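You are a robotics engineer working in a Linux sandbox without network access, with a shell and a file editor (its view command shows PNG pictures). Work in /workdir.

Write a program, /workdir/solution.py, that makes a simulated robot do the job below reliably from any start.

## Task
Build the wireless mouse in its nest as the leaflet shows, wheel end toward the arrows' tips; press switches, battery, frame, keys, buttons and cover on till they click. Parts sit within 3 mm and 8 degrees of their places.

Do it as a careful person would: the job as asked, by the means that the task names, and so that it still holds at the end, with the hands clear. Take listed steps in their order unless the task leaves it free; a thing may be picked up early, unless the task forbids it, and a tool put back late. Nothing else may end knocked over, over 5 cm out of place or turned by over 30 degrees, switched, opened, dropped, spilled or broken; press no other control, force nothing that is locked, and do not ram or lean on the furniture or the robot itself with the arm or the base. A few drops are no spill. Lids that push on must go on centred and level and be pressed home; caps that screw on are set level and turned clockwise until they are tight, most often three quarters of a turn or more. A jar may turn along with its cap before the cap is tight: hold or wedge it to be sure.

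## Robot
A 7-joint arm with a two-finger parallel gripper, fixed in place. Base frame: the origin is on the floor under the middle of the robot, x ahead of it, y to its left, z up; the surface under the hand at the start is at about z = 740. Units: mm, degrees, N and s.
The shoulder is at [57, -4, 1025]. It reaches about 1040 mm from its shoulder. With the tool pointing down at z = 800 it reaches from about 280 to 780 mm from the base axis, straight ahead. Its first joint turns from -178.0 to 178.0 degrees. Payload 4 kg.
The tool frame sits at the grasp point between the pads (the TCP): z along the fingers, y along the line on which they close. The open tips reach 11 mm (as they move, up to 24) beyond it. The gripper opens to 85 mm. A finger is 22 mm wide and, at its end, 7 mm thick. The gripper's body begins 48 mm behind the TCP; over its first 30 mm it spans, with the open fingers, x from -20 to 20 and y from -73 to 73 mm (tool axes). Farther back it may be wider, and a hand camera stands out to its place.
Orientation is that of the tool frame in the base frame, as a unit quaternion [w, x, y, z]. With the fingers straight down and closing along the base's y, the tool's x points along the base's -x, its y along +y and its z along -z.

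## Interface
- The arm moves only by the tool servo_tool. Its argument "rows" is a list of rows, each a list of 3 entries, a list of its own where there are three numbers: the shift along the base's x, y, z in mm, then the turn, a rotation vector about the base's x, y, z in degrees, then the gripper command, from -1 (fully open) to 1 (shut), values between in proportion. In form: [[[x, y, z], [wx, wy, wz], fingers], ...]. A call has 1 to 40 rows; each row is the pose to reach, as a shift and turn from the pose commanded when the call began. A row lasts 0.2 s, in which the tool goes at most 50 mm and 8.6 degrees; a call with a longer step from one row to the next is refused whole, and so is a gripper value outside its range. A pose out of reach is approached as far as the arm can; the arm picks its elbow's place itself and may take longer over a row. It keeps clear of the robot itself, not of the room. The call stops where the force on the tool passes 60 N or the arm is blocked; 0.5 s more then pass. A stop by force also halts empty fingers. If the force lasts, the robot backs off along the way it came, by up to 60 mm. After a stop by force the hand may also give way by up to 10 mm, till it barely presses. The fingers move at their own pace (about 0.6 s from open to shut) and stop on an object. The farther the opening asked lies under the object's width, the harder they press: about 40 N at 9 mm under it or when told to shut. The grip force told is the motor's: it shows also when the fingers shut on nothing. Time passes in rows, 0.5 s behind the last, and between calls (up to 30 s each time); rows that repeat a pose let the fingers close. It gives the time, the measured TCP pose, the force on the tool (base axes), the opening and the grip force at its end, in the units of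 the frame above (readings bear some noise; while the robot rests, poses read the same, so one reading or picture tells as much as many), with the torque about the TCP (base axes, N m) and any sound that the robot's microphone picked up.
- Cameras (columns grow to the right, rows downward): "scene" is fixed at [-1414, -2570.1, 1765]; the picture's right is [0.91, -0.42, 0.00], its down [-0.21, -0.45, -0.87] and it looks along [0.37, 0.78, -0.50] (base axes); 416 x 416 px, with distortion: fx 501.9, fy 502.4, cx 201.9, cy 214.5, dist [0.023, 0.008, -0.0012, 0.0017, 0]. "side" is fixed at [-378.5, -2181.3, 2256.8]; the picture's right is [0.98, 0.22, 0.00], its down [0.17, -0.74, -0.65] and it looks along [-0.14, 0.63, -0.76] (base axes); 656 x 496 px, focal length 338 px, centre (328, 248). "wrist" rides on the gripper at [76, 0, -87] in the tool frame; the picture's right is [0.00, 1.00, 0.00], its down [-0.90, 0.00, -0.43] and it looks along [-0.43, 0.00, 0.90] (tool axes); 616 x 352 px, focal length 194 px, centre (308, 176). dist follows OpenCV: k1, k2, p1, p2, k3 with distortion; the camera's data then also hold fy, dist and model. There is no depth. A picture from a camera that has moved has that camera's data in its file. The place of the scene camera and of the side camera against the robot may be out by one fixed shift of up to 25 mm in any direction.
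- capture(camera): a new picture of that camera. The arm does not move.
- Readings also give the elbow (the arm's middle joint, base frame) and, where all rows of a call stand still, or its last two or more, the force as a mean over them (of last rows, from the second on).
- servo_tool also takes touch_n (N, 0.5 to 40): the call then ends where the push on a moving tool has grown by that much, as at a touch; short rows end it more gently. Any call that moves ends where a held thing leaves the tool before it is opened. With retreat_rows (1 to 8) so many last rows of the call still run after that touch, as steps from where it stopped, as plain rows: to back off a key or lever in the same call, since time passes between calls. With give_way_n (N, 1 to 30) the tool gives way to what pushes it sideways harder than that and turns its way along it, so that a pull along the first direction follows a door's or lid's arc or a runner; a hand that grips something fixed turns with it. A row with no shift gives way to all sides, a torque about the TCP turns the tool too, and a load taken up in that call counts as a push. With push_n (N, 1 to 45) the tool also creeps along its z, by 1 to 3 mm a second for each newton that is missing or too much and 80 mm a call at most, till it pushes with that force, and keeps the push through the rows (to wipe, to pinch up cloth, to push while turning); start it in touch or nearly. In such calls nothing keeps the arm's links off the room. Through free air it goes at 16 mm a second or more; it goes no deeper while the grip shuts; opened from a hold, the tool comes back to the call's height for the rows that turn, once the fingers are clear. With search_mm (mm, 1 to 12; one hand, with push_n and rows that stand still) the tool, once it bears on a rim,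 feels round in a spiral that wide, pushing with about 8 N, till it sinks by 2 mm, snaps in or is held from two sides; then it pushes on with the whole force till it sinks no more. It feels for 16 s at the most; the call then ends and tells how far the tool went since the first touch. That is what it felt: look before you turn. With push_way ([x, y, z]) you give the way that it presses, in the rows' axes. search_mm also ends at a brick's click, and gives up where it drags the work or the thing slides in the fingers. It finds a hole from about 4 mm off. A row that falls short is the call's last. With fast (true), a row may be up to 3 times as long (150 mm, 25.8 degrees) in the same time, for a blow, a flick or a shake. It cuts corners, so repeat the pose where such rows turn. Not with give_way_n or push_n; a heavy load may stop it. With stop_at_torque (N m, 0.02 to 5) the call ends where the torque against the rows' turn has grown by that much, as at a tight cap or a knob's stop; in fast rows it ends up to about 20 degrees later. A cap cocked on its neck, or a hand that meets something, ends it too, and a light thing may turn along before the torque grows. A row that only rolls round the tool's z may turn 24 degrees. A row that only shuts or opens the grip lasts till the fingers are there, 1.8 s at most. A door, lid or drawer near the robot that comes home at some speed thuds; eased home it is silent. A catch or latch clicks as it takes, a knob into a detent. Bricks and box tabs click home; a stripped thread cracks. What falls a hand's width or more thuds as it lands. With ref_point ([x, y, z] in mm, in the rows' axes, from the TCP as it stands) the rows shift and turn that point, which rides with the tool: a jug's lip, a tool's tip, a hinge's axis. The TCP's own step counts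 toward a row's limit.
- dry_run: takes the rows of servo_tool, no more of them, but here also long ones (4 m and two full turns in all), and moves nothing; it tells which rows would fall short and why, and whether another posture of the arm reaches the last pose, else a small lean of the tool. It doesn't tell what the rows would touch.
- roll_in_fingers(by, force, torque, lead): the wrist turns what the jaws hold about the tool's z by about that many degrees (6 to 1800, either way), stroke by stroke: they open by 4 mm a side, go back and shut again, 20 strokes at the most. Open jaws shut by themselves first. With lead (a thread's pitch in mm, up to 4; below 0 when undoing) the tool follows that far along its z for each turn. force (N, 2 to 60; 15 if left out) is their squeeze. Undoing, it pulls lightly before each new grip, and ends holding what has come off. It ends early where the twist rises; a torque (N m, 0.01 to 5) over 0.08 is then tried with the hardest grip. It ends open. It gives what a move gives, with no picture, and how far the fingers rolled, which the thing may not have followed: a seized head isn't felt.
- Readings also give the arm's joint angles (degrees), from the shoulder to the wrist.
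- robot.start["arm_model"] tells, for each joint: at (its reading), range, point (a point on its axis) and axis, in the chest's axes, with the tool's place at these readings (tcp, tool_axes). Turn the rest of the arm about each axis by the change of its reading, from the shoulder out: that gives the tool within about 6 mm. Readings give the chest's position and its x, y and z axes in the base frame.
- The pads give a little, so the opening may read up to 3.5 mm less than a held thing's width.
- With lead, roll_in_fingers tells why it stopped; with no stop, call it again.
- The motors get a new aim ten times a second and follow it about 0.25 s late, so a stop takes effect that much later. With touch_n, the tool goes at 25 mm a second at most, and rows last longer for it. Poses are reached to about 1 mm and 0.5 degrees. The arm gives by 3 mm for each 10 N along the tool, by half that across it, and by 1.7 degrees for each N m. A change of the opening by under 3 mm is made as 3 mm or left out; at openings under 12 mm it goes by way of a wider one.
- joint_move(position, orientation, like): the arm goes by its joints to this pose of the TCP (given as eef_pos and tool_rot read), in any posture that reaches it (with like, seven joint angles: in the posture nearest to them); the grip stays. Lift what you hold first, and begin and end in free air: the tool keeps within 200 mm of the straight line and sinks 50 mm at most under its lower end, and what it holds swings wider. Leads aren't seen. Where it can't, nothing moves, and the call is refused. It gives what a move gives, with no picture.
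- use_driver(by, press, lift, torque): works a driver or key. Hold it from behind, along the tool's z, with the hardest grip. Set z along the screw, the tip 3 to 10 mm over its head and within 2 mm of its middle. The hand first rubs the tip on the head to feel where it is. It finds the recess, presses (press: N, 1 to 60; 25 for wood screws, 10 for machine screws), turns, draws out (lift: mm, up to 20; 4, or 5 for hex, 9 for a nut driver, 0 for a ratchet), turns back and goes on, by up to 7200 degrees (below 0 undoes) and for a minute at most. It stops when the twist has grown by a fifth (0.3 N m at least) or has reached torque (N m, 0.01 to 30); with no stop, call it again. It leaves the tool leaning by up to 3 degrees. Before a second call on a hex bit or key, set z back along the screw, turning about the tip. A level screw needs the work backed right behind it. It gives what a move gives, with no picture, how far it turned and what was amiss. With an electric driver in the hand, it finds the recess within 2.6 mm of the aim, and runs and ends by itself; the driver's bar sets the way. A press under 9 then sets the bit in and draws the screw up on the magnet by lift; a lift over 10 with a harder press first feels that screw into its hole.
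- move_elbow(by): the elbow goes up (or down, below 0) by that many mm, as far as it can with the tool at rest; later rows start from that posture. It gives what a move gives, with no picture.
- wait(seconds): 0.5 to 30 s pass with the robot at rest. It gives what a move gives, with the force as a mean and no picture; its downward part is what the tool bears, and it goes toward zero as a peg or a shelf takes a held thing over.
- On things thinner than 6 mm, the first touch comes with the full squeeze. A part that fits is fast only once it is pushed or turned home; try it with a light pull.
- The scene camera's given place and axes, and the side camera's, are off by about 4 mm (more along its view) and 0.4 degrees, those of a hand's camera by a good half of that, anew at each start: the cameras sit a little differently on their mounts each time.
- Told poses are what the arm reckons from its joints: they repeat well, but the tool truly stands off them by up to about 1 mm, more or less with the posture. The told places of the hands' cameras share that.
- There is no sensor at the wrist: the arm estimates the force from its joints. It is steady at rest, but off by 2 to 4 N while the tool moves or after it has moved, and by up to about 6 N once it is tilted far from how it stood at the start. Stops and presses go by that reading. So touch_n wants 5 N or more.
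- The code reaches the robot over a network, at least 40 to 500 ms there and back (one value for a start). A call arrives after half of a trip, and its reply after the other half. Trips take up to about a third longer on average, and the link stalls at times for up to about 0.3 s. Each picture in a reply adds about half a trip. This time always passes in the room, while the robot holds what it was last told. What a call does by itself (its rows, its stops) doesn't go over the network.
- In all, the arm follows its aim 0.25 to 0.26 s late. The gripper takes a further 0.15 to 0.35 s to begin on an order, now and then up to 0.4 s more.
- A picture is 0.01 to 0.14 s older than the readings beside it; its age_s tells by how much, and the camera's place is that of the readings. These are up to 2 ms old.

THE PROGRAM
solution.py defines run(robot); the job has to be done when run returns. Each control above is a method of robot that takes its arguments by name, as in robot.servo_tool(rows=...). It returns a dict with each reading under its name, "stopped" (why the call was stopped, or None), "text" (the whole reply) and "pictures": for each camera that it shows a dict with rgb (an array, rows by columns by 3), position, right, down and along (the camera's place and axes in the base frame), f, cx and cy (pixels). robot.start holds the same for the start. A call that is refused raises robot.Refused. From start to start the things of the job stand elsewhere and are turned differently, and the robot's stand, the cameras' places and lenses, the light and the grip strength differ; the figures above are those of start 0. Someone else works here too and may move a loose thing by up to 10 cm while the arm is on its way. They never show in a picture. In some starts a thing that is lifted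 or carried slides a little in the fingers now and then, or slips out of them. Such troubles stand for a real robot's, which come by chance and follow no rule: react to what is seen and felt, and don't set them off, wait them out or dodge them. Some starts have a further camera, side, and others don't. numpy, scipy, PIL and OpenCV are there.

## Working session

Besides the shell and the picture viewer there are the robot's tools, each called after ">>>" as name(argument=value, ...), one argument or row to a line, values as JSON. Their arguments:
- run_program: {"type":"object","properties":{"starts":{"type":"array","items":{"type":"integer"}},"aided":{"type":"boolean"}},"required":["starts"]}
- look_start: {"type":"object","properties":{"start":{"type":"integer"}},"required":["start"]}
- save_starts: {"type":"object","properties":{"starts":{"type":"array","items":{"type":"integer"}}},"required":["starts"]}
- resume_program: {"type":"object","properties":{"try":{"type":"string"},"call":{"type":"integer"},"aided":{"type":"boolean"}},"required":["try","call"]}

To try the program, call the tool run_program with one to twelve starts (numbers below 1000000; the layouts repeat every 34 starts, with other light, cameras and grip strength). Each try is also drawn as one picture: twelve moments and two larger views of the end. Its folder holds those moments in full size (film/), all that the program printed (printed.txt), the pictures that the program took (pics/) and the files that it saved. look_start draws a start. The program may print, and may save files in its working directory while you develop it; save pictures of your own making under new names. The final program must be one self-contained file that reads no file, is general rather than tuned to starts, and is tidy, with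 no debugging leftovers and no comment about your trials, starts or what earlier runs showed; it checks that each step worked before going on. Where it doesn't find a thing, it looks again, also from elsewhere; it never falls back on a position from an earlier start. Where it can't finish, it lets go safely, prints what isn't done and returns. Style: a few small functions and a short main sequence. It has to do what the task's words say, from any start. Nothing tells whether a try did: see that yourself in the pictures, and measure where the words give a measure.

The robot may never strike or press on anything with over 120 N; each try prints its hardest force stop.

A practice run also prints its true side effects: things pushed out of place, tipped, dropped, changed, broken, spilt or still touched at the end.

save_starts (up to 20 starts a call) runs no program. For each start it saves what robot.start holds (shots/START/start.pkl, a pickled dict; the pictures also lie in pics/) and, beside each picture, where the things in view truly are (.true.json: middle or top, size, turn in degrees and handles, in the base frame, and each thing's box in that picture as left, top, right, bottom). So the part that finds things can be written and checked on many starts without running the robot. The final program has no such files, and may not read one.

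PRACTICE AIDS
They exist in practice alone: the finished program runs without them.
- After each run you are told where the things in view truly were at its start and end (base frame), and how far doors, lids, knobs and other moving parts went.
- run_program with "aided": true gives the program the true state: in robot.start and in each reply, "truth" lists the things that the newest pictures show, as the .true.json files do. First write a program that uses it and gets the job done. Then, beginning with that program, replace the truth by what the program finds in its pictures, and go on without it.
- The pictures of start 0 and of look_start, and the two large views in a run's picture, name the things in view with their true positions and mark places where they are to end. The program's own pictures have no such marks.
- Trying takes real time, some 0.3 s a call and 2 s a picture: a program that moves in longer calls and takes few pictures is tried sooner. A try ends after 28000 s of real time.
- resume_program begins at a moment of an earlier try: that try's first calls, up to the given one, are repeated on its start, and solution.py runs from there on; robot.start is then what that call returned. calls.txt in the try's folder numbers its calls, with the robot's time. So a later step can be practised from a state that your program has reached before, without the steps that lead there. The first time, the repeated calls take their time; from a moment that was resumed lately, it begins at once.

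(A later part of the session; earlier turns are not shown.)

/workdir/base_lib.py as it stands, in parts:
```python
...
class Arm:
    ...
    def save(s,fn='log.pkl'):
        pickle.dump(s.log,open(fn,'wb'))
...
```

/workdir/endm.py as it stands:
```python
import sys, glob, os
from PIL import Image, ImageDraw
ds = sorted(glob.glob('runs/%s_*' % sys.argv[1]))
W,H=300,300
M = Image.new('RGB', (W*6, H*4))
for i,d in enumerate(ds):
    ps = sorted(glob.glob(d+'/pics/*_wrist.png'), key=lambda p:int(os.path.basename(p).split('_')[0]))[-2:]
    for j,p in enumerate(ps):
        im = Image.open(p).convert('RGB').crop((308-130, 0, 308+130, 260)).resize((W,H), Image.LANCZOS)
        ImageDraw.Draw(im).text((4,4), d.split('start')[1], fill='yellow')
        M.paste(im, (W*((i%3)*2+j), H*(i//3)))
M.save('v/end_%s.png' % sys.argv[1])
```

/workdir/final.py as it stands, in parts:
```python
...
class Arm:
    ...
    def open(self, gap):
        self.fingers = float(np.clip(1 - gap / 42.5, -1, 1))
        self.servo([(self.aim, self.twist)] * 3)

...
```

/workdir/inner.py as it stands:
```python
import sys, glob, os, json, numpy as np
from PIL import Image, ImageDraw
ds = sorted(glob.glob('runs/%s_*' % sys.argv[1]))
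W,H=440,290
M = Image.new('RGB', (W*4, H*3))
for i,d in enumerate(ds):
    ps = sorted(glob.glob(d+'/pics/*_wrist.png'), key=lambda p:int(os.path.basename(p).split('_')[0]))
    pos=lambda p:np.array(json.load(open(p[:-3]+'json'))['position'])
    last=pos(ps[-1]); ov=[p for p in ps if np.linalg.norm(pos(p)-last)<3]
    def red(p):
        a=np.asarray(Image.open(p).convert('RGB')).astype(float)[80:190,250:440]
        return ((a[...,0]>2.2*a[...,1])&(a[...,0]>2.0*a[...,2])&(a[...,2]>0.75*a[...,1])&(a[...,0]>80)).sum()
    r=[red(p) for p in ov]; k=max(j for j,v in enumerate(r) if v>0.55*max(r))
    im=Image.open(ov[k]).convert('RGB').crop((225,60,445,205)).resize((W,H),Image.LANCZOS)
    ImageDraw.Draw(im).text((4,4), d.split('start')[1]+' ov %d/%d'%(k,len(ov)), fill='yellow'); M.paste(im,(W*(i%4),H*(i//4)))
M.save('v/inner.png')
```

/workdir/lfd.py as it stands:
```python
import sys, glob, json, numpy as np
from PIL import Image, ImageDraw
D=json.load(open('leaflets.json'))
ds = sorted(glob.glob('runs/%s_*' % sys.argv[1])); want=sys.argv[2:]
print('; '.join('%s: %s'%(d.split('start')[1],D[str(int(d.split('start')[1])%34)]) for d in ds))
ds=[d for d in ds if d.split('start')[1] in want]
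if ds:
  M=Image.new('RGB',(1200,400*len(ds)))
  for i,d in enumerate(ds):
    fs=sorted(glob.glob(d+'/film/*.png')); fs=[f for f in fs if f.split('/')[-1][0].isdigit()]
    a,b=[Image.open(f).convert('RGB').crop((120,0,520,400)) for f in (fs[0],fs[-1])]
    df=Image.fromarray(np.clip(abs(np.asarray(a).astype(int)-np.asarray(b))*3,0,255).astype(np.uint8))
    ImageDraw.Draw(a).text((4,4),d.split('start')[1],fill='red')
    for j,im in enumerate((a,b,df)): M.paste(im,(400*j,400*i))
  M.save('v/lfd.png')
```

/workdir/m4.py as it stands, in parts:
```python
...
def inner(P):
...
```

>>> run_program(
  starts=[234,235,236,237,239,240,242,243,244,245,263,272],
)

```text
start 234: the program ran to its end; ended at 1378 s after 719 calls; force stops 0; side effects: none; picture: runs/055_start234/film.png
truly, at the start (base frame, mm): mouse bottom middle [323.0, 549.0, 749.0], turned -150.0 degrees; sensor lens middle [458.0, 566.0, 746.0], turned -121.0 degrees; mouse board middle [353.0, 667.0, 757.0], turned -52.0 degrees; scroll wheel middle [198.0, 666.0, 758.0], turned 11.0 degrees; brass weight middle [309.0, 292.0, 747.0], turned 108.0 degrees; micro switch middle [152.0, 382.0, 743.0], turned -29.0 degrees; micro switch middle [239.0, 326.0, 743.0], turned 139.0 degrees; battery pack middle [531.0, 345.0, 746.0], turned 75.0 degrees; mouse frame middle [326.0, 351.0, 748.0], turned -134.0 degrees; speed key middle [454.0, 45.0, 743.0], turned 146.0 degrees; left mouse button middle [460.0, 188.0, 748.0], turned -1.0 degrees; right mouse button middle [640.0, 207.0, 748.0], turned 69.0 degrees; palm cover middle [653.0, 336.0, 748.0], turned 35.0 degrees; board rest middle [347.0, 662.0, 746.0], turned -52.0 degrees; wheel stand middle [199.0, 666.0, 750.0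], turned -79.0 degrees
truly, at the end (base frame, mm): mouse bottom middle [463.0, 435.0, 759.0], turned -45.0 degrees; mouse board middle [474.0, 446.0, 763.0], turned -45.0 degrees; brass weight middle [427.0, 419.0, 759.0], turned 49.0 degrees; brass weight middle [437.0, 409.0, 759.0], turned 23.0 degrees; brass weight middle [447.0, 399.0, 759.0], turned -10.0 degrees; battery pack middle [448.0, 420.0, 759.0], turned 135.0 degrees; mouse frame middle [463.0, 435.0, 766.0], turned -45.0 degrees; speed key middle [464.0, 436.0, 778.0], turned -45.0 degrees; left mouse button middle [468.0, 464.0, 778.0], turned -46.0 degrees; right mouse button middle [492.0, 440.0, 778.0], turned -45.0 degrees; palm cover middle [441.0, 413.0, 779.0], turned -45.0 degrees; board rest middle [347.0, 662.0, 746.0], turned -52.0 degrees; wheel stand middle [198.0, 666.0, 750.0], turned -79.0 degrees
The mouse is built.

start 235: the program ran to its end; ended at 1299 s after 692 calls; force stops 0; side effects: none; picture: runs/055_start235/film.png
truly, at the start (base frame, mm): mouse bottom middle [260.0, 368.0, 749.0], turned -9.0 degrees; sensor lens middle [474.0, 674.0, 746.0], turned 84.0 degrees; mouse board middle [394.0, 535.0, 757.0], turned -56.0 degrees; scroll wheel middle [291.0, 595.0, 758.0], turned 11.0 degrees; brass weight middle [405.0, 429.0, 747.0], turned 152.0 degrees; brass weight middle [478.0, 467.0, 747.0], turned 153.0 degrees; micro switch middle [342.0, 629.0, 743.0], turned -128.0 degrees; battery pack middle [595.0, 287.0, 746.0], turned -138.0 degrees; mouse frame middle [539.0, 176.0, 748.0], turned 20.0 degrees; speed key middle [466.0, 570.0, 743.0], turned -64.0 degrees; left mouse button middle [887.0, 269.0, 748.0], turned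 -114.0 degrees; right mouse button middle [685.0, 32.0, 748.0], turned 35.0 degrees; palm cover middle [684.0, 201.0, 748.0], turned 161.0 degrees; board rest middle [387.0, 531.0, 746.0], turned -56.0 degrees
truly, at the end (base frame, mm): mouse bottom middle [534.0, 364.0, 759.0], turned -45.0 degrees; mouse board middle [545.0, 375.0, 763.0], turned -44.0 degrees; brass weight middle [508.0, 337.0, 759.0], turned 54.0 degrees; brass weight middle [498.0, 347.0, 759.0], turned 49.0 degrees; brass weight middle [518.0, 328.0, 759.0], turned 82.0 degrees; battery pack middle [519.0, 349.0, 759.0], turned -45.0 degrees; mouse frame middle [534.0, 364.0, 766.0], turned -45.0 degrees; left mouse button middle [539.0, 393.0, 778.0], turned -45.0 degrees; right mouse button middle [563.0, 369.0, 778.0], turned -45.0 degrees; palm cover middle [512.0, 342.0, 779.0], turned -45.0 degrees; board rest middle [387.0, 531.0, 746.0], turned -56.0 degrees; wheel stand middle [291.0, 594.0, 750.0], turned -79.0 degrees
The mouse is built.

start 236: the program ran to its end; ended at 1301 s after 686 calls; force stops 0; side effects: none; picture: runs/055_start236/film.png
truly, at the start (base frame, mm): mouse bottom middle [374.0, -21.0, 749.0], turned -175.0 degrees; sensor lens middle [488.0, -22.0, 746.0], turned 86.0 degrees; mouse board middle [582.0, 92.0, 757.0], turned -67.0 degrees; scroll wheel middle [700.0, 83.0, 758.0], turned -23.0 degrees; brass weight middle [491.0, -222.0, 747.0], turned -36.0 degrees; brass weight middle [625.0, -362.0, 747.0], turned 108.0 degrees; battery pack middle [687.0, -276.0, 746.0], turned 137.0 degrees; mouse frame middle [581.0, -249.0, 748.0], turned -98.0 degrees; left mouse button middle [431.0, -282.0, 748.0], turned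 -52.0 degrees; right mouse button middle [569.0, -341.0, 748.0], turned -149.0 degrees; palm cover middle [342.0, -163.0, 748.0], turned -113.0 degrees; board rest middle [574.0, 89.0, 746.0], turned -67.0 degrees; wheel stand middle [700.0, 83.0, 750.0], turned -113.0 degrees
truly, at the end (base frame, mm): mouse bottom middle [585.0, -120.0, 759.0], turned -90.0 degrees; scroll wheel middle [618.0, -120.0, 766.0], turned -180.0 degrees; brass weight middle [548.0, -134.0, 759.0], turned -12.0 degrees; brass weight middle [548.0, -120.0, 759.0], turned 59.0 degrees; battery pack middle [563.0, -120.0, 759.0], turned 90.0 degrees; mouse frame middle [585.0, -120.0, 766.0], turned -90.0 degrees; speed key middle [587.0, -120.0, 778.0], turned -89.0 degrees; speed key middle [598.0, -120.0, 778.0], turned -89.0 degrees; left mouse button middle [609.0, -103.0, 778.0], turned -91.0 degrees; right mouse button middle [609.0, -137.0, 778.0], turned -89.0 degrees; palm cover middle [554.0, -120.0, 779.0], turned -90.0 degrees; board rest middle [574.0, 89.0, 746.0], turned -67.0 degrees; wheel stand middle [700.0, 83.0, 750.0], turned -113.0 degrees; mouse leaflet middle [858.0, -116.0, 873.0], turned -90.0 degrees
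The mouse is built.

start 237: the program ran to its end; ended at 1223 s after 661 calls; force stops 0; side effects: none; picture: runs/055_start237/film.png
truly, at the start (base frame, mm): mouse bottom middle [663.0, 5.0, 749.0], turned -176.0 degrees; sensor lens middle [512.0, 120.0, 746.0], turned -168.0 degrees; mouse board middle [490.0, -29.0, 757.0], turned -93.0 degrees; scroll wheel middle [630.0, 120.0, 758.0], turned 8.0 degrees; brass weight middle [558.0, -78.0, 747.0], turned 85.0 degrees; brass weight middle [532.0, -460.0, 747.0], turned 36.0 degrees; micro switch middle [624.0, 218.0, 743.0], turned 22.0 degrees; battery pack middle [738.0, -404.0, 746.0], turned 95.0 degrees; mouse frame middle [389.0, -135.0, 748.0], turned -103.0 degrees; speed key middle [675.0, -267.0, 743.0], turned 109.0 degrees; speed key middle [422.0, -294.0, 743.0], turned -4.0 degrees; left mouse button middle [529.0, -382.0, 748.0], turned 82.0 degrees; right mouse button middle [398.0, -477.0, 748.0], turned -172.0 degrees; palm cover middle [493.0, -301.0, 748.0], turned -37.0 degrees; board rest middle [482.0, -29.0, 746.0], turned -93.0 degrees; trackball board middle [594.0, -585.0, 757.0], turned -90.0 degrees
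truly, at the end (base frame, mm): mouse bottom middle [585.0, -170.0, 759.0], turned -90.0 degrees; scroll wheel middle [618.0, -170.0, 766.0], turned 1.0 degrees; brass weight middle [548.0, -171.0, 759.0], turned 144.0 degrees; brass weight middle [548.0, -157.0, 759.0], turned -9.0 degrees; brass weight middle [548.0, -185.0, 759.0], turned -18.0 degrees; battery pack middle [563.0, -171.0, 759.0], turned 90.0 degrees; mouse frame middle [585.0, -170.0, 766.0], turned -90.0 degrees; speed key middle [598.0, -170.0, 778.0], turned -90.0 degrees; speed key middle [587.0, -170.0, 778.0], turned -89.0 degrees; left mouse button middle [609.0, -153.0, 778.0], turned -91.0 degrees; right mouse button middle [609.0, -187.0, 778.0], turned -89.0 degrees; palm cover middle [554.0, -170.0, 779.0], turned -90.0 degrees; board rest middle [482.0, -29.0, 746.0], turned -93.0 degrees; wheel stand middle [630.0, 120.0, 750.0], turned -82.0 degrees; mouse leaflet middle [863.0, -212.0, 873.0], turned -91.0 degrees
The mouse is built.

start 239: the program ran to its end; ended at 1259 s after 683 calls; force stops 0; side effects: none; picture: runs/055_start239/film.png
truly, at the start (base frame, mm): mouse bottom middle [446.0, 172.0, 749.0], turned -3.0 degrees; sensor lens middle [639.0, 162.0, 746.0], turned 16.0 degrees; mouse board middle [575.0, 209.0, 757.0], turned -69.0 degrees; scroll wheel middle [690.0, 261.0, 758.0], turned -17.0 degrees; brass weight middle [615.0, 113.0, 747.0], turned 78.0 degrees; brass weight middle [599.0, -260.0, 747.0], turned -154.0 degrees; micro switch middle [527.0, 67.0, 743.0], turned -46.0 degrees; micro switch middle [575.0, 274.0, 743.0], turned -130.0 degrees; battery pack middle [538.0, -198.0, 746.0], turned -134.0 degrees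; mouse frame middle [386.0, -107.0, 748.0], turned -49.0 degrees; speed key middle [588.0, -326.0, 743.0], turned 126.0 degrees; left mouse button middle [679.0, 102.0, 748.0], turned 122.0 degrees; right mouse button middle [466.0, -296.0, 748.0], turned -46.0 degrees; palm cover middle [418.0, 21.0, 748.0], turned -138.0 degrees; trackball board middle [594.0, -435.0, 757.0], turned -90.0 degrees; board rest middle [594.0, -435.0, 746.0], turned -90.0 degrees
truly, at the end (base frame, mm): mouse bottom middle [585.0, -20.0, 759.0], turned -90.0 degrees; mouse board middle [600.0, -20.0, 763.0], turned -90.0 degrees; scroll wheel middle [619.0, -20.0, 766.0], turned 0.0 degrees; brass weight middle [548.0, -20.0, 759.0], turned -26.0 degrees; brass weight middle [548.0, -34.0, 759.0], turned 150.0 degrees; battery pack middle [563.0, -20.0, 759.0], turned -90.0 degrees; mouse frame middle [585.0, -20.0, 766.0], turned -90.0 degrees; speed key middle [587.0, -20.0, 778.0], turned -90.0 degrees; speed key middle [598.0, -20.0, 778.0], turned -90.0 degrees; left mouse button middle [609.0, -3.0, 778.0], turned -91.0 degrees; right mouse button middle [608.0, -37.0, 778.0], turned -90.0 degrees; palm cover middle [554.0, -19.0, 779.0], turned -91.0 degrees; board rest middle [568.0, 206.0, 746.0], turned -69.0 degrees; wheel stand middle [690.0, 261.0, 750.0], turned -106.0 degrees; mouse leaflet middle [861.0, -16.0, 873.0], turned -87.0 degrees
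The mouse is built.

start 240: the program ran to its end; ended at 1333 s after 717 calls; force stops 0; side effects: none; picture: runs/055_start240/film.png
truly, at the start (base frame, mm): mouse bottom middle [105.0, 421.0, 749.0], turned -142.0 degrees; mouse board middle [247.0, 454.0, 757.0], turned -8.0 degrees; scroll wheel middle [277.0, 624.0, 758.0], turned 57.0 degrees; battery pack middle [516.0, 325.0, 746.0], turned 132.0 degrees; mouse frame middle [612.0, 393.0, 748.0], turned 16.0 degrees; left mouse button middle [668.0, 263.0, 748.0], turned 76.0 degrees; right mouse button middle [559.0, 190.0, 748.0], turned 53.0 degrees; board rest middle [246.0, 446.0, 746.0], turned -8.0 degrees; wheel stand middle [277.0, 624.0, 750.0], turned -33.0 degrees
truly, at the end (base frame, mm): mouse bottom middle [463.0, 435.0, 759.0], turned -45.0 degrees; mouse board middle [474.0, 446.0, 763.0], turned -46.0 degrees; brass weight middle [427.0, 418.0, 759.0], turned -142.0 degrees; brass weight middle [437.0, 409.0, 759.0], turned -124.0 degrees; brass weight middle [446.0, 399.0, 759.0], turned 22.0 degrees; battery pack middle [448.0, 420.0, 759.0], turned 135.0 degrees; mouse frame middle [463.0, 435.0, 766.0], turned -46.0 degrees; speed key middle [464.0, 436.0, 778.0], turned -46.0 degrees; left mouse button middle [468.0, 464.0, 778.0], turned -46.0 degrees; right mouse button middle [492.0, 439.0, 778.0], turned -44.0 degrees; palm cover middle [441.0, 413.0, 779.0], turned -46.0 degrees; board rest middle [246.0, 446.0, 746.0], turned -8.0 degrees; wheel stand middle [277.0, 623.0, 750.0], turned -33.0 degrees
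The mouse is built.

start 242: the program ran to its end; ended at 1427 s after 691 calls; force stops 0; side effects: none; picture: runs/055_start242/film.png
truly, at the start (base frame, mm): mouse bottom middle [273.0, 425.0, 749.0], turned -87.0 degrees; sensor lens middle [253.0, 705.0, 746.0], turned -71.0 degrees; mouse board middle [227.0, 544.0, 757.0], turned -28.0 degrees; micro switch middle [135.0, 687.0, 743.0], turned 62.0 degrees; mouse frame middle [457.0, 359.0, 748.0], turned -22.0 degrees; left mouse button middle [596.0, 332.0, 748.0], turned 15.0 degrees; right mouse button middle [592.0, 450.0, 748.0], turned -19.0 degrees; palm cover middle [569.0, 248.0, 748.0], turned 38.0 degrees; board rest middle [224.0, 537.0, 746.0], turned -28.0 degrees; wheel stand middle [282.0, 633.0, 750.0], turned -19.0 degrees
truly, at the end (base frame, mm): mouse bottom middle [427.0, 470.0, 759.0], turned -45.0 degrees; mouse board middle [438.0, 481.0, 763.0], turned -45.0 degrees; brass weight middle [392.0, 454.0, 759.0], turned 40.0 degrees; brass weight middle [401.0, 444.0, 759.0], turned -156.0 degrees; brass weight middle [412.0, 434.0, 759.0], turned 153.0 degrees; battery pack middle [412.0, 455.0, 759.0], turned 135.0 degrees; mouse frame middle [427.0, 470.0, 766.0], turned -45.0 degrees; left mouse button middle [432.0, 499.0, 778.0], turned -46.0 degrees; right mouse button middle [456.0, 475.0, 778.0], turned -45.0 degrees; palm cover middle [405.0, 449.0, 779.0], turned -45.0 degrees; board rest middle [224.0, 537.0, 746.0], turned -28.0 degrees; wheel stand middle [281.0, 633.0, 750.0], turned -19.0 degrees
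The mouse is built.

start 243: the program ran to its end; ended at 1260 s after 672 calls; force stops 0; side effects: none; picture: runs/055_start243/film.png
truly, at the start (base frame, mm): mouse bottom middle [400.0, -112.0, 749.0], turned 117.0 degrees; sensor lens middle [405.0, 308.0, 746.0], turned 80.0 degrees; mouse board middle [467.0, 130.0, 757.0], turned -83.0 degrees; scroll wheel middle [603.0, 294.0, 758.0], turned -25.0 degrees; brass weight middle [538.0, -251.0, 747.0], turned -130.0 degrees; micro switch middle [362.0, 275.0, 743.0], turned 128.0 degrees; micro switch middle [404.0, 232.0, 743.0], turned -62.0 degrees; battery pack middle [524.0, -303.0, 746.0], turned 108.0 degrees; mouse frame middle [628.0, -74.0, 748.0], turned -91.0 degrees; speed key middle [393.0, 9.0, 743.0], turned -106.0 degrees; speed key middle [528.0, -176.0, 743.0], turned -104.0 degrees; left mouse button middle [434.0, -349.0, 748.0], turned 81.0 degrees; right mouse button middle [634.0, -264.0, 748.0], turned -146.0 degrees; palm cover middle [294.0, -221.0, 748.0], turned -48.0 degrees; board rest middle [459.0, 129.0, 746.0], turned -83.0 degrees; mouse leaflet middle [819.0, -5.0, 873.0], turned -95.0 degrees
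truly, at the end (base frame, mm): mouse bottom middle [535.0, 30.0, 759.0], turned -90.0 degrees; mouse board middle [551.0, 29.0, 763.0], turned -91.0 degrees; scroll wheel middle [568.0, 30.0, 766.0], turned 1.0 degrees; brass weight middle [498.0, 30.0, 759.0], turned 17.0 degrees; brass weight middle [498.0, 16.0, 759.0], turned 177.0 degrees; battery pack middle [513.0, 30.0, 759.0], turned 90.0 degrees; mouse frame middle [535.0, 30.0, 766.0], turned -90.0 degrees; speed key middle [548.0, 30.0, 778.0], turned 91.0 degrees; speed key middle [537.0, 30.0, 778.0], turned -90.0 degrees; left mouse button middle [559.0, 47.0, 778.0], turned -91.0 degrees; right mouse button middle [559.0, 13.0, 778.0], turned -89.0 degrees; palm cover middle [504.0, 30.0, 779.0], turned -90.0 degrees; board rest middle [459.0, 129.0, 746.0], turned -83.0 degrees; wheel stand middle [604.0, 294.0, 750.0], turned -115.0 degrees; mouse leaflet middle [819.0, -5.0, 873.0], turned -95.0 degrees
The mouse is built.

start 244: the program ran to its end; ended at 1679 s after 864 calls; force stops 0; side effects: none; picture: runs/055_start244/film.png
truly, at the start (base frame, mm): mouse bottom middle [436.0, 44.0, 749.0], turned 5.0 degrees; sensor lens middle [571.0, 264.0, 746.0], turned 166.0 degrees; mouse board middle [637.0, 133.0, 757.0], turned -68.0 degrees; scroll wheel middle [505.0, 196.0, 758.0], turned 5.0 degrees; micro switch middle [501.0, 305.0, 743.0], turned -40.0 degrees; battery pack middle [656.0, -331.0, 746.0], turned -16.0 degrees; mouse frame middle [564.0, -135.0, 748.0], turned -90.0 degrees; speed key middle [450.0, -150.0, 743.0], turned 86.0 degrees; left mouse button middle [696.0, -142.0, 748.0], turned -179.0 degrees; right mouse button middle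 [333.0, -318.0, 748.0], turned 171.0 degrees; palm cover middle [384.0, -210.0, 748.0], turned -53.0 degrees; trackball board middle [594.0, -435.0, 757.0], turned -90.0 degrees; board rest middle [594.0, -435.0, 746.0], turned -90.0 degrees
truly, at the end (base frame, mm): mouse bottom middle [585.0, -20.0, 759.0], turned -90.0 degrees; scroll wheel middle [618.0, -20.0, 766.0], turned 0.0 degrees; brass weight middle [548.0, -20.0, 759.0], turned -113.0 degrees; brass weight middle [548.0, -34.0, 759.0], turned -177.0 degrees; battery pack middle [563.0, -20.0, 759.0], turned 90.0 degrees; mouse frame middle [585.0, -20.0, 766.0], turned -91.0 degrees; speed key middle [598.0, -20.0, 778.0], turned -89.0 degrees; speed key middle [587.0, -20.0, 778.0], turned -90.0 degrees; left mouse button middle [609.0, -3.0, 778.0], turned -91.0 degrees; right mouse button middle [608.0, -37.0, 778.0], turned -91.0 degrees; palm cover middle [554.0, -20.0, 779.0], turned -90.0 degrees; wheel stand middle [505.0, 196.0, 750.0], turned -85.0 degrees; board rest middle [630.0, 130.0, 746.0], turned -68.0 degrees; mouse leaflet middle [880.0, -27.0, 873.0], turned -92.0 degrees
The mouse is built.

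start 245: the program ran to its end; ended at 1356 s after 693 calls; force stops 0; side effects: none; picture: runs/055_start245/film.png
truly, at the start (base frame, mm): mouse bottom middle [473.0, 444.0, 749.0], turned -47.0 degrees; sensor lens middle [452.0, 686.0, 746.0], turned -20.0 degrees; mouse board middle [417.0, 559.0, 757.0], turned -15.0 degrees; scroll wheel middle [301.0, 540.0, 758.0], turned 36.0 degrees; micro switch middle [336.0, 682.0, 743.0], turned 42.0 degrees; micro switch middle [374.0, 357.0, 743.0], turned -27.0 degrees; battery pack middle [538.0, 199.0, 746.0], turned 13.0 degrees; mouse frame middle [626.0, 151.0, 748.0], turned 128.0 degrees; left mouse button middle [719.0, 88.0, 748.0], turned 124.0 degrees; right mouse button middle [741.0, 321.0, 748.0], turned -136.0 degrees; palm cover middle [463.0, 179.0, 748.0], turned -141.0 degrees; board rest middle [415.0, 551.0, 746.0], turned -15.0 degrees; wheel stand middle [302.0, 540.0, 750.0], turned -54.0 degrees; mouse leaflet middle [730.0, 563.0, 873.0], turned -49.0 degrees
truly, at the end (base frame, mm): mouse bottom middle [534.0, 364.0, 759.0], turned -45.0 degrees; mouse board middle [545.0, 375.0, 763.0], turned -45.0 degrees; brass weight middle [498.0, 348.0, 759.0], turned 69.0 degrees; brass weight middle [508.0, 338.0, 759.0], turned -166.0 degrees; brass weight middle [518.0, 328.0, 759.0], turned -161.0 degrees; battery pack middle [519.0, 349.0, 759.0], turned -45.0 degrees; mouse frame middle [534.0, 364.0, 766.0], turned -45.0 degrees; left mouse button middle [538.0, 393.0, 778.0], turned -45.0 degrees; right mouse button middle [562.0, 369.0, 778.0], turned -44.0 degrees; palm cover middle [512.0, 342.0, 779.0], turned -44.0 degrees; wheel stand middle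 [301.0, 540.0, 750.0], turned -54.0 degrees; board rest middle [415.0, 551.0, 746.0], turned -15.0 degrees
The mouse is built.

start 263: the program ran to its end; ended at 1369 s after 703 calls; force stops 0; side effects: none; picture: runs/055_start263/film.png
truly, at the start (base frame, mm): mouse bottom middle [450.0, 423.0, 749.0], turned -41.0 degrees; mouse board middle [287.0, 437.0, 757.0], turned -15.0 degrees; scroll wheel middle [395.0, 495.0, 758.0], turned 53.0 degrees; brass weight middle [358.0, 378.0, 747.0], turned 6.0 degrees; micro switch middle [240.0, 515.0, 743.0], turned -171.0 degrees; battery pack middle [585.0, 155.0, 746.0], turned 176.0 degrees; mouse frame middle [439.0, 225.0, 748.0], turned -102.0 degrees; speed key middle [618.0, 199.0, 743.0], turned 57.0 degrees; left mouse button middle [591.0, 2.0, 748.0], turned -163.0 degrees; right mouse button middle [684.0, 397.0, 748.0], turned -38.0 degrees; palm cover middle [763.0, 248.0, 748.0], turned 50.0 degrees; board rest middle [285.0, 430.0, 746.0], turned -15.0 degrees; wheel stand middle [395.0, 495.0, 750.0], turned -37.0 degrees
truly, at the end (base frame, mm): mouse bottom middle [534.0, 364.0, 759.0], turned -45.0 degrees; mouse board middle [545.0, 376.0, 763.0], turned -45.0 degrees; brass weight middle [518.0, 328.0, 759.0], turned 6.0 degrees; brass weight middle [508.0, 338.0, 759.0], turned -89.0 degrees; brass weight middle [498.0, 348.0, 759.0], turned -69.0 degrees; battery pack middle [519.0, 349.0, 759.0], turned 135.0 degrees; mouse frame middle [534.0, 364.0, 766.0], turned -45.0 degrees; left mouse button middle [539.0, 393.0, 778.0], turned -46.0 degrees; right mouse button middle [562.0, 369.0, 778.0], turned -45.0 degrees; palm cover middle [512.0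, 342.0, 779.0], turned -45.0 degrees; board rest middle [285.0, 430.0, 746.0], turned -15.0 degrees; wheel stand middle [394.0, 495.0, 750.0], turned -37.0 degrees
The mouse is built.

start 272: the program ran to its end; ended at 1399 s after 755 calls; force stops 0; side effects: none; picture: runs/055_start272/film.png
truly, at the start (base frame, mm): mouse bottom middle [510.0, 145.0, 749.0], turned 113.0 degrees; sensor lens middle [459.0, 3.0, 746.0], turned -115.0 degrees; mouse board middle [547.0, 258.0, 757.0], turned -62.0 degrees; scroll wheel middle [691.0, 359.0, 758.0], turned -13.0 degrees; brass weight middle [658.0, -66.0, 747.0], turned -118.0 degrees; brass weight middle [666.0, -121.0, 747.0], turned -48.0 degrees; micro switch middle [370.0, 338.0, 743.0], turned 28.0 degrees; micro switch middle [461.0, 55.0, 743.0], turned -140.0 degrees; battery pack middle [745.0, -314.0, 746.0], turned -8.0 degrees; mouse frame middle [564.0, -85.0, 748.0], turned -90.0 degrees; speed key middle [383.0, -223.0, 743.0], turned 13.0 degrees; left mouse button middle [674.0, -210.0, 748.0], turned -45.0 degrees; right mouse button middle [358.0, -40.0, 748.0], turned -69.0 degrees; palm cover middle [572.0, -198.0, 748.0], turned -76.0 degrees; board rest middle [540.0, 254.0, 746.0], turned -62.0 degrees; wheel stand middle [691.0, 359.0, 750.0], turned -103.0 degrees
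truly, at the end (base frame, mm): mouse bottom middle [585.0, 30.0, 759.0], turned -90.0 degrees; scroll wheel middle [618.0, 30.0, 766.0], turned -1.0 degrees; brass weight middle [548.0, 16.0, 759.0], turned -177.0 degrees; brass weight middle [548.0, 30.0, 759.0], turned -83.0 degrees; battery pack middle [563.0, 30.0, 759.0], turned 90.0 degrees; mouse frame middle [585.0, 30.0, 766.0], turned -90.0 degrees; speed key middle [598.0, 30.0, 778.0], turned -90.0 degrees; speed key middle [587.0, 30.0, 778.0], turned -89.0 degrees; left mouse button middle [609.0, 47.0, 778.0], turned -90.0 degrees; right mouse button middle [609.0, 13.0, 778.0], turned -90.0 degrees; palm cover middle [554.0, 30.0, 779.0], turned -90.0 degrees; board rest middle [540.0, 254.0, 746.0], turned -62.0 degrees; mouse leaflet middle [814.0, 50.0, 873.0], turned -87.0 degrees
The mouse is built.
```

```bash
cd /workdir; cat > chk.sh <<'E'
#!/bin/bash
# ./chk.sh NNN unlisted-leaflet-starts...  -> v/all.png (end views, inner views, leaflet diffs)
cd /workdir; n=$1; shift; python endm.py $n; python inner.py $n; python lfd.py $n $@; python - $n $# <<'F'
import sys
from PIL import Image
a=Image.open('v/end_%s.png'%sys.argv[1]); b=Image.open('v/inner.png'); c=Image.open('v/lfd.png'); k=int(sys.argv[2])
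M=Image.new('RGB',(1800,800+200*((k+2)//3)))
for i in range(12):
    M.paste(a.crop((600*(i%3)+300,300*(i//3)+45,600*(i%3)+600,300*(i//3)+245)),(300*(i%6),200*(i//6)))
    M.paste(b.crop((440*(i%4),290*(i//4),440*(i%4+1),290*(i//4+1))).resize((300,200),Image.LANCZOS),(300*(i%6),400+200*(i//6)))
for i in range(k):
    for j in (0,1): M.paste(c.crop((500+400*j,400*i,800+400*j,400*i+200)),(600*(i%3)+300*j,800+200*(i//3)))
M.save('v/all.png')
F
E
chmod +x chk.sh; ./chk.sh 055 234 235 240 242 245 263
```

```text
234: [[687.0, 603.0], -50.0]; 235: [[744.0, 559.0], -41.0]; 236: [[858.0, -116.0], -90.0]; 237: [[863.0, -212.0], -91.0]; 239: [[861.0, -16.0], -87.0]; 240: [[657.0, 623.0], -43.0]; 242: [[654.0, 660.0], -45.0]; 243: [[819.0, -5.0], -95.0]; 244: [[880.0, -27.0], -92.0]; 245: [[730.0, 563.0], -49.0]; 263: [[758.0, 541.0], -45.0]; 272: [[814.0, 50.0], -87.0]
```

View /workdir/v/all.png

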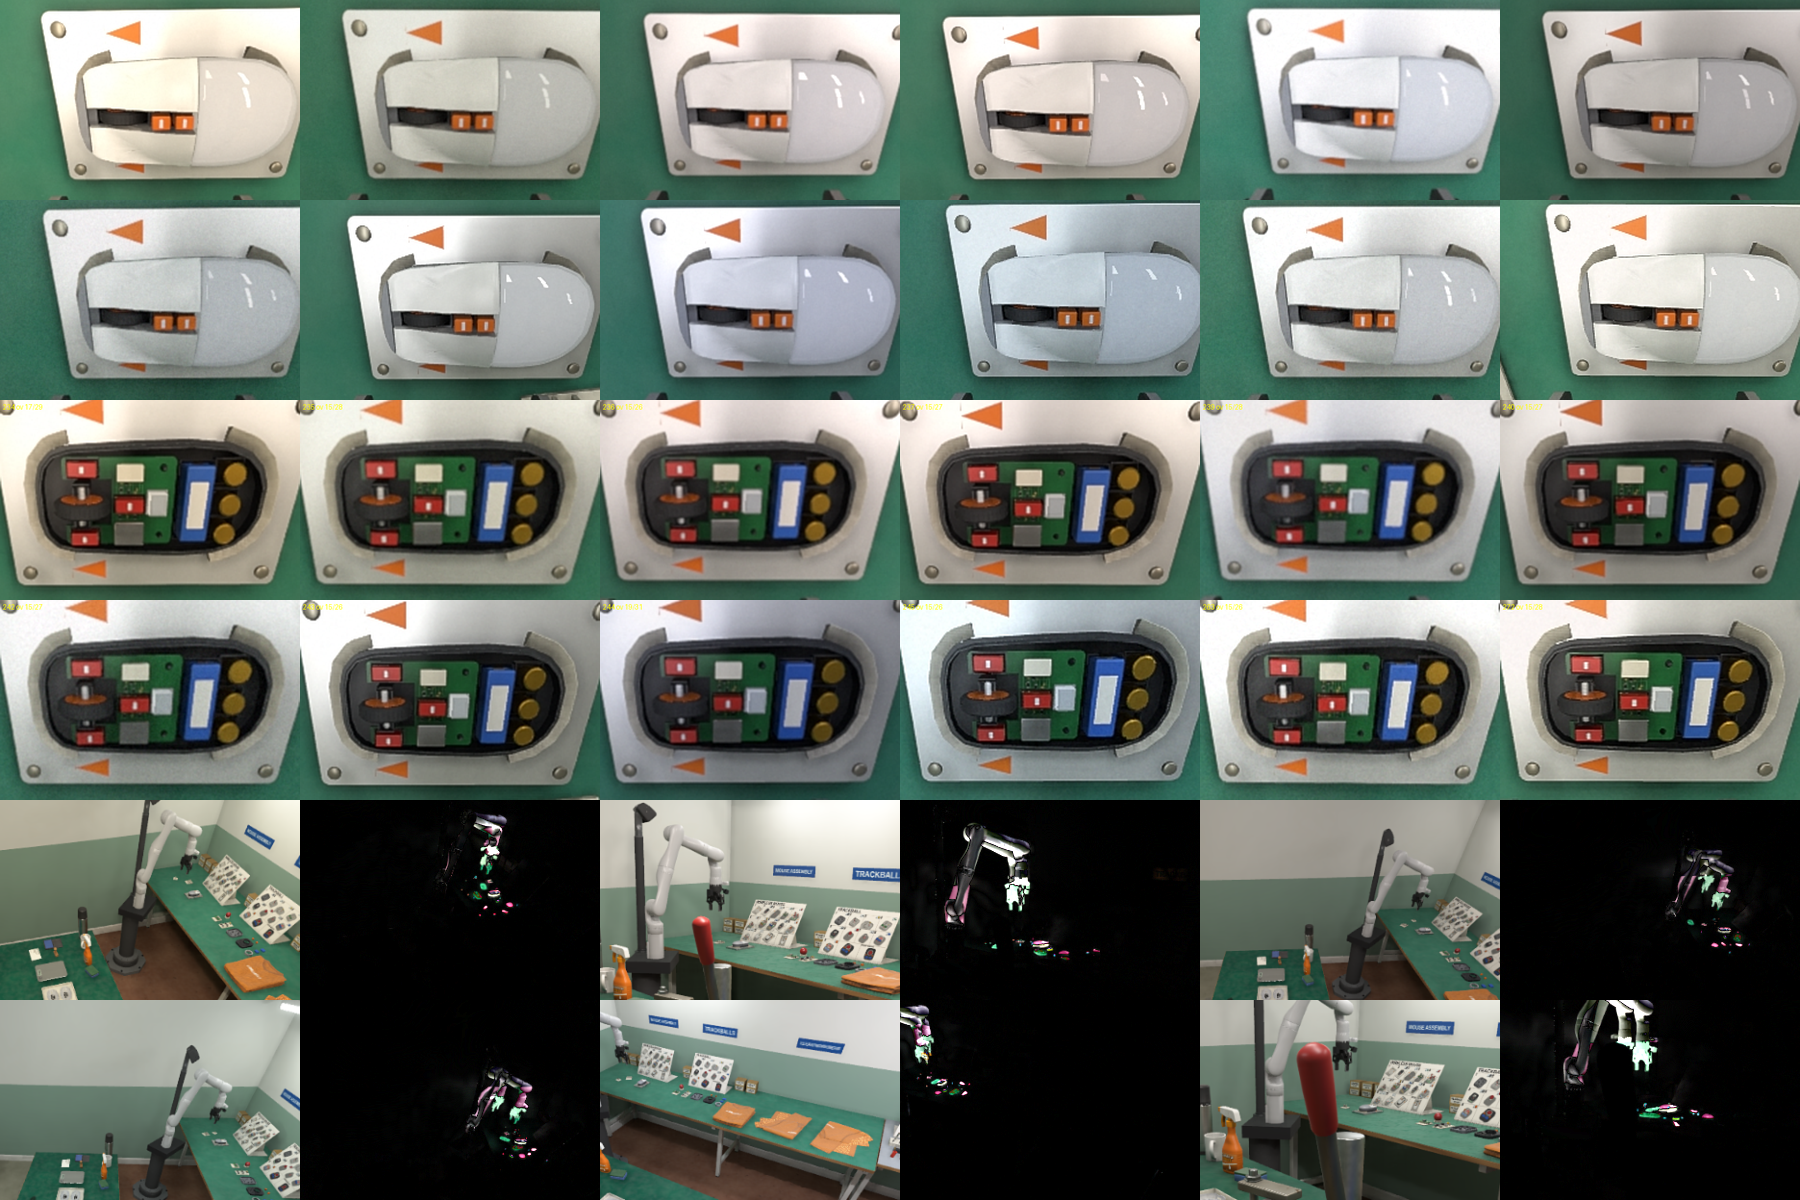

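```bash
cd /workdir && cmp solution.py bak/final_c.py && echo same && python -m py_compile solution.py && wc -l solution.py && ls && cat chk.sh && cat sq.py | head -50 && cat s.py | head -50
```

```text
same
1492 solution.py
P5.pkl
P5b.pkl
P5c.pkl
P5d.pkl
P5e.pkl
__pycache__
bak
base_lib.py
c1.py
c10.py
c11.py
c12.py
c13.py
c2.py
c3.py
c4.py
c5.py
c6.py
c7.py
c8.py
c9.py
cal.py
cal2.py
cal3.py
cal3.txt
chk.sh
d1.py
e1.py
e2.py
ed.py
endm.py
fin.py
final.py
inner.py
ld.py
leaflets.json
lf1.py
lf2.py
lf3.py
lf4.py
lf5.py
lf6.py
lfd.py
lft.py
m1.py
m2.py
m3.py
m4.py
m5.py
mk.sh
o.sh
off.py
p1.py
p2.py
p3.py
p4.py
p5.py
p6.py
pics
r1.pkl
r2.pkl
rim.py
rl.py
runs
s.py
shots
show_true.py
solution.py
sq.py
src
start0
t1.py
t10.py
t2.py
t3.py
t4.py
t5.py
t6.py
t7.py
t8.py
t9.py
tl.py
u1.py
u10.py
u11.py
u12.py
u13.py
u2.py
u3.py
u4.py
u5.py
u6.py
u7.py
u8.py
u9.py
v
vt.py
w1.py
w10.py
w11.py
w12.py
w13.py
w2.py
w3.pkl
w3.py
w4.pkl
w4.py
w5.py
w6.py
w7.py
w8.py
w9.py
#!/bin/bash
# ./chk.sh NNN unlisted-leaflet-starts...  -> v/all.png (end views, inner views, leaflet diffs)
cd /workdir; n=$1; shift; python endm.py $n; python inner.py $n; python lfd.py $n $@; python - $n $# <<'F'
import sys
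from PIL import Image
a=Image.open('v/end_%s.png'%sys.argv[1]); b=Image.open('v/inner.png'); c=Image.open('v/lfd.png'); k=int(sys.argv[2])
M=Image.new('RGB',(1800,800+200*((k+2)//3)))
for i in range(12):
    M.paste(a.crop((600*(i%3)+300,300*(i//3)+45,600*(i%3)+600,300*(i//3)+245)),(300*(i%6),200*(i//6)))
    M.paste(b.crop((440*(i%4),290*(i//4),440*(i%4+1),290*(i//4+1))).resize((300,200),Image.LANCZOS),(300*(i%6),400+200*(i//6)))
for i in range(k):
    for j in (0,1): M.paste(c.crop((500+400*j,400*i,800+400*j,400*i+200)),(600*(i%3)+300*j,800+200*(i//3)))
M.save('v/all.png')
F
import sys, glob, os, json
from PIL import Image, ImageDraw
d, t0, t1 = 'runs/'+sys.argv[1], float(sys.argv[2]), float(sys.argv[3])
caps = [l.split() for l in open(d+'/calls.txt') if 'capture' in l]
ps = sorted(glob.glob(d+'/pics/*_wrist.png'), key=lambda p:int(os.path.basename(p).split('_')[0]))[1:]
assert len(ps)==len(caps), (len(ps), len(caps))
sel = [(c,p) for c,p in zip(caps,ps) if t0<=float(c[1])<=t1]
W,H=462,264
M = Image.new('RGB', (W*4, H*((len(sel)+3)//4)))
for i,(c,p) in enumerate(sel):
    im = Image.open(p).convert('RGB').resize((W,H), Image.LANCZOS); j=json.load(open(p[:-3]+'json'))
    ImageDraw.Draw(im).text((4,H-14), '%s %ss %s'%(c[0],c[1],j['position']), fill='yellow')
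    M.paste(im, (W*(i%4), H*(i//4)))
M.save('v/seq.png')
import glob,sys,re,numpy as np
ds=sorted(glob.glob('runs/*')); n=sys.argv[1] if len(sys.argv)>1 else ds[-1][5:8]
for d in ds:
    if not d.startswith('runs/'+n): continue
    L=open(d+'/out.txt').read().split('\n'); cur=''; print('#',d)
    for i,l in enumerate(L):
        if l.startswith('=='): cur=l[3:]
        bad='TROUBLE' in l or 'NOCLICK' in l or 'Error' in l or 'Trouble:' in l or 'NOTE' in l or ('servo' in l and 'snap' not in l)
        m=re.match(r'  (held|SEAT) \[([^\]]*)\]',l)
        if m and np.abs(np.array(m.group(2).split(),float)[:2]).max()>1.6: bad=True
        t=re.search(r'T\[([^\]]*)\] y\S+ t(\d+)',l)
        if l.startswith('  held') and t and np.abs(np.array(t.group(1).split(),float)).max()>2.8: bad=True
        if 'GAVE UP' in l: bad=True
        if 'examine' in l and (' new ' in l[:30] or ' point ' in l[:30] or re.search(r'\d (0\.[0-3]\d*) ',l[:40]) or 'False' in l): bad=True
        if 'elbow' in l and len(sys.argv)>2: bad=True
        if 'grasp' in l and not ('skew 0 roll 0 play 12 crowd 0.0' in l): bad=True
        if bad: print('  ',cur,'|',l.strip().replace('np.float64','')[:170])
    print('   last:',cur)
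```

```bash
cd /workdir && ls -d */ && ls -d tries/* 2>/dev/null | tail -30
```

```text
__pycache__/
bak/
pics/
runs/
shots/
src/
start0/
v/
```

```bash
cd /workdir && for d in runs/055_*; do echo "$d calls=$(wc -l < $d/calls.txt) last=$(tail -1 $d/calls.txt | cut -c1-60) | $(cat $d/printed.txt | tr '\n' '|' | cut -c1-400)"; done; ls runs/055_start244; grep -c . runs/055_start244/calls.txt; head -20 runs/055_start244/calls.txt; grep -il "left the tool\|thud" runs/055_*/* 2>/dev/null
```

```text
runs/055_start234 calls=718 last=718 1377.8 s servo_tool | The mouse is built.|
runs/055_start235 calls=692 last=692 1299.4 s servo_tool | The mouse is built.|
runs/055_start236 calls=686 last=686 1300.9 s servo_tool | The mouse is built.|
runs/055_start237 calls=661 last=661 1222.7 s servo_tool | The mouse is built.|
runs/055_start239 calls=683 last=683 1259.1 s servo_tool | The mouse is built.|
runs/055_start240 calls=713 last=713 1332.9 s servo_tool | The mouse is built.|
runs/055_start242 calls=689 last=689 1426.7 s servo_tool | The mouse is built.|
runs/055_start243 calls=672 last=672 1259.5 s servo_tool | The mouse is built.|
runs/055_start244 calls=863 last=863 1678.5 s servo_tool | The mouse is built.|
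runs/055_start245 calls=693 last=693 1355.8 s servo_tool | The mouse is built.|
runs/055_start263 calls=702 last=702 1368.5 s servo_tool | The mouse is built.|
runs/055_start272 calls=755 last=755 1399.0 s servo_tool | The mouse is built.|
calls.txt
film
film.png
pics
printed.txt
solution.py
863
1 7.5 s joint_move
2 9.1 s servo_tool
3 9.2 s capture
4 13.1 s servo_tool
5 13.2 s capture
6 15.7 s servo_tool
7 15.8 s capture
8 18.4 s servo_tool
9 18.5 s capture
10 21.0 s servo_tool
11 21.1 s capture
12 23.2 s servo_tool
13 23.3 s capture
14 25.8 s servo_tool
15 25.9 s capture
16 28.4 s servo_tool
17 28.5 s capture
18 31.1 s servo_tool
19 31.2 s capture
20 33.7 s servo_tool
runs/055_start234/solution.py
runs/055_start235/solution.py
runs/055_start236/solution.py
runs/055_start237/solution.py
runs/055_start239/solution.py
runs/055_start240/solution.py
runs/055_start242/solution.py
runs/055_start243/solution.py
runs/055_start244/solution.py
runs/055_start245/solution.py
runs/055_start263/solution.py
runs/055_start272/solution.py
```

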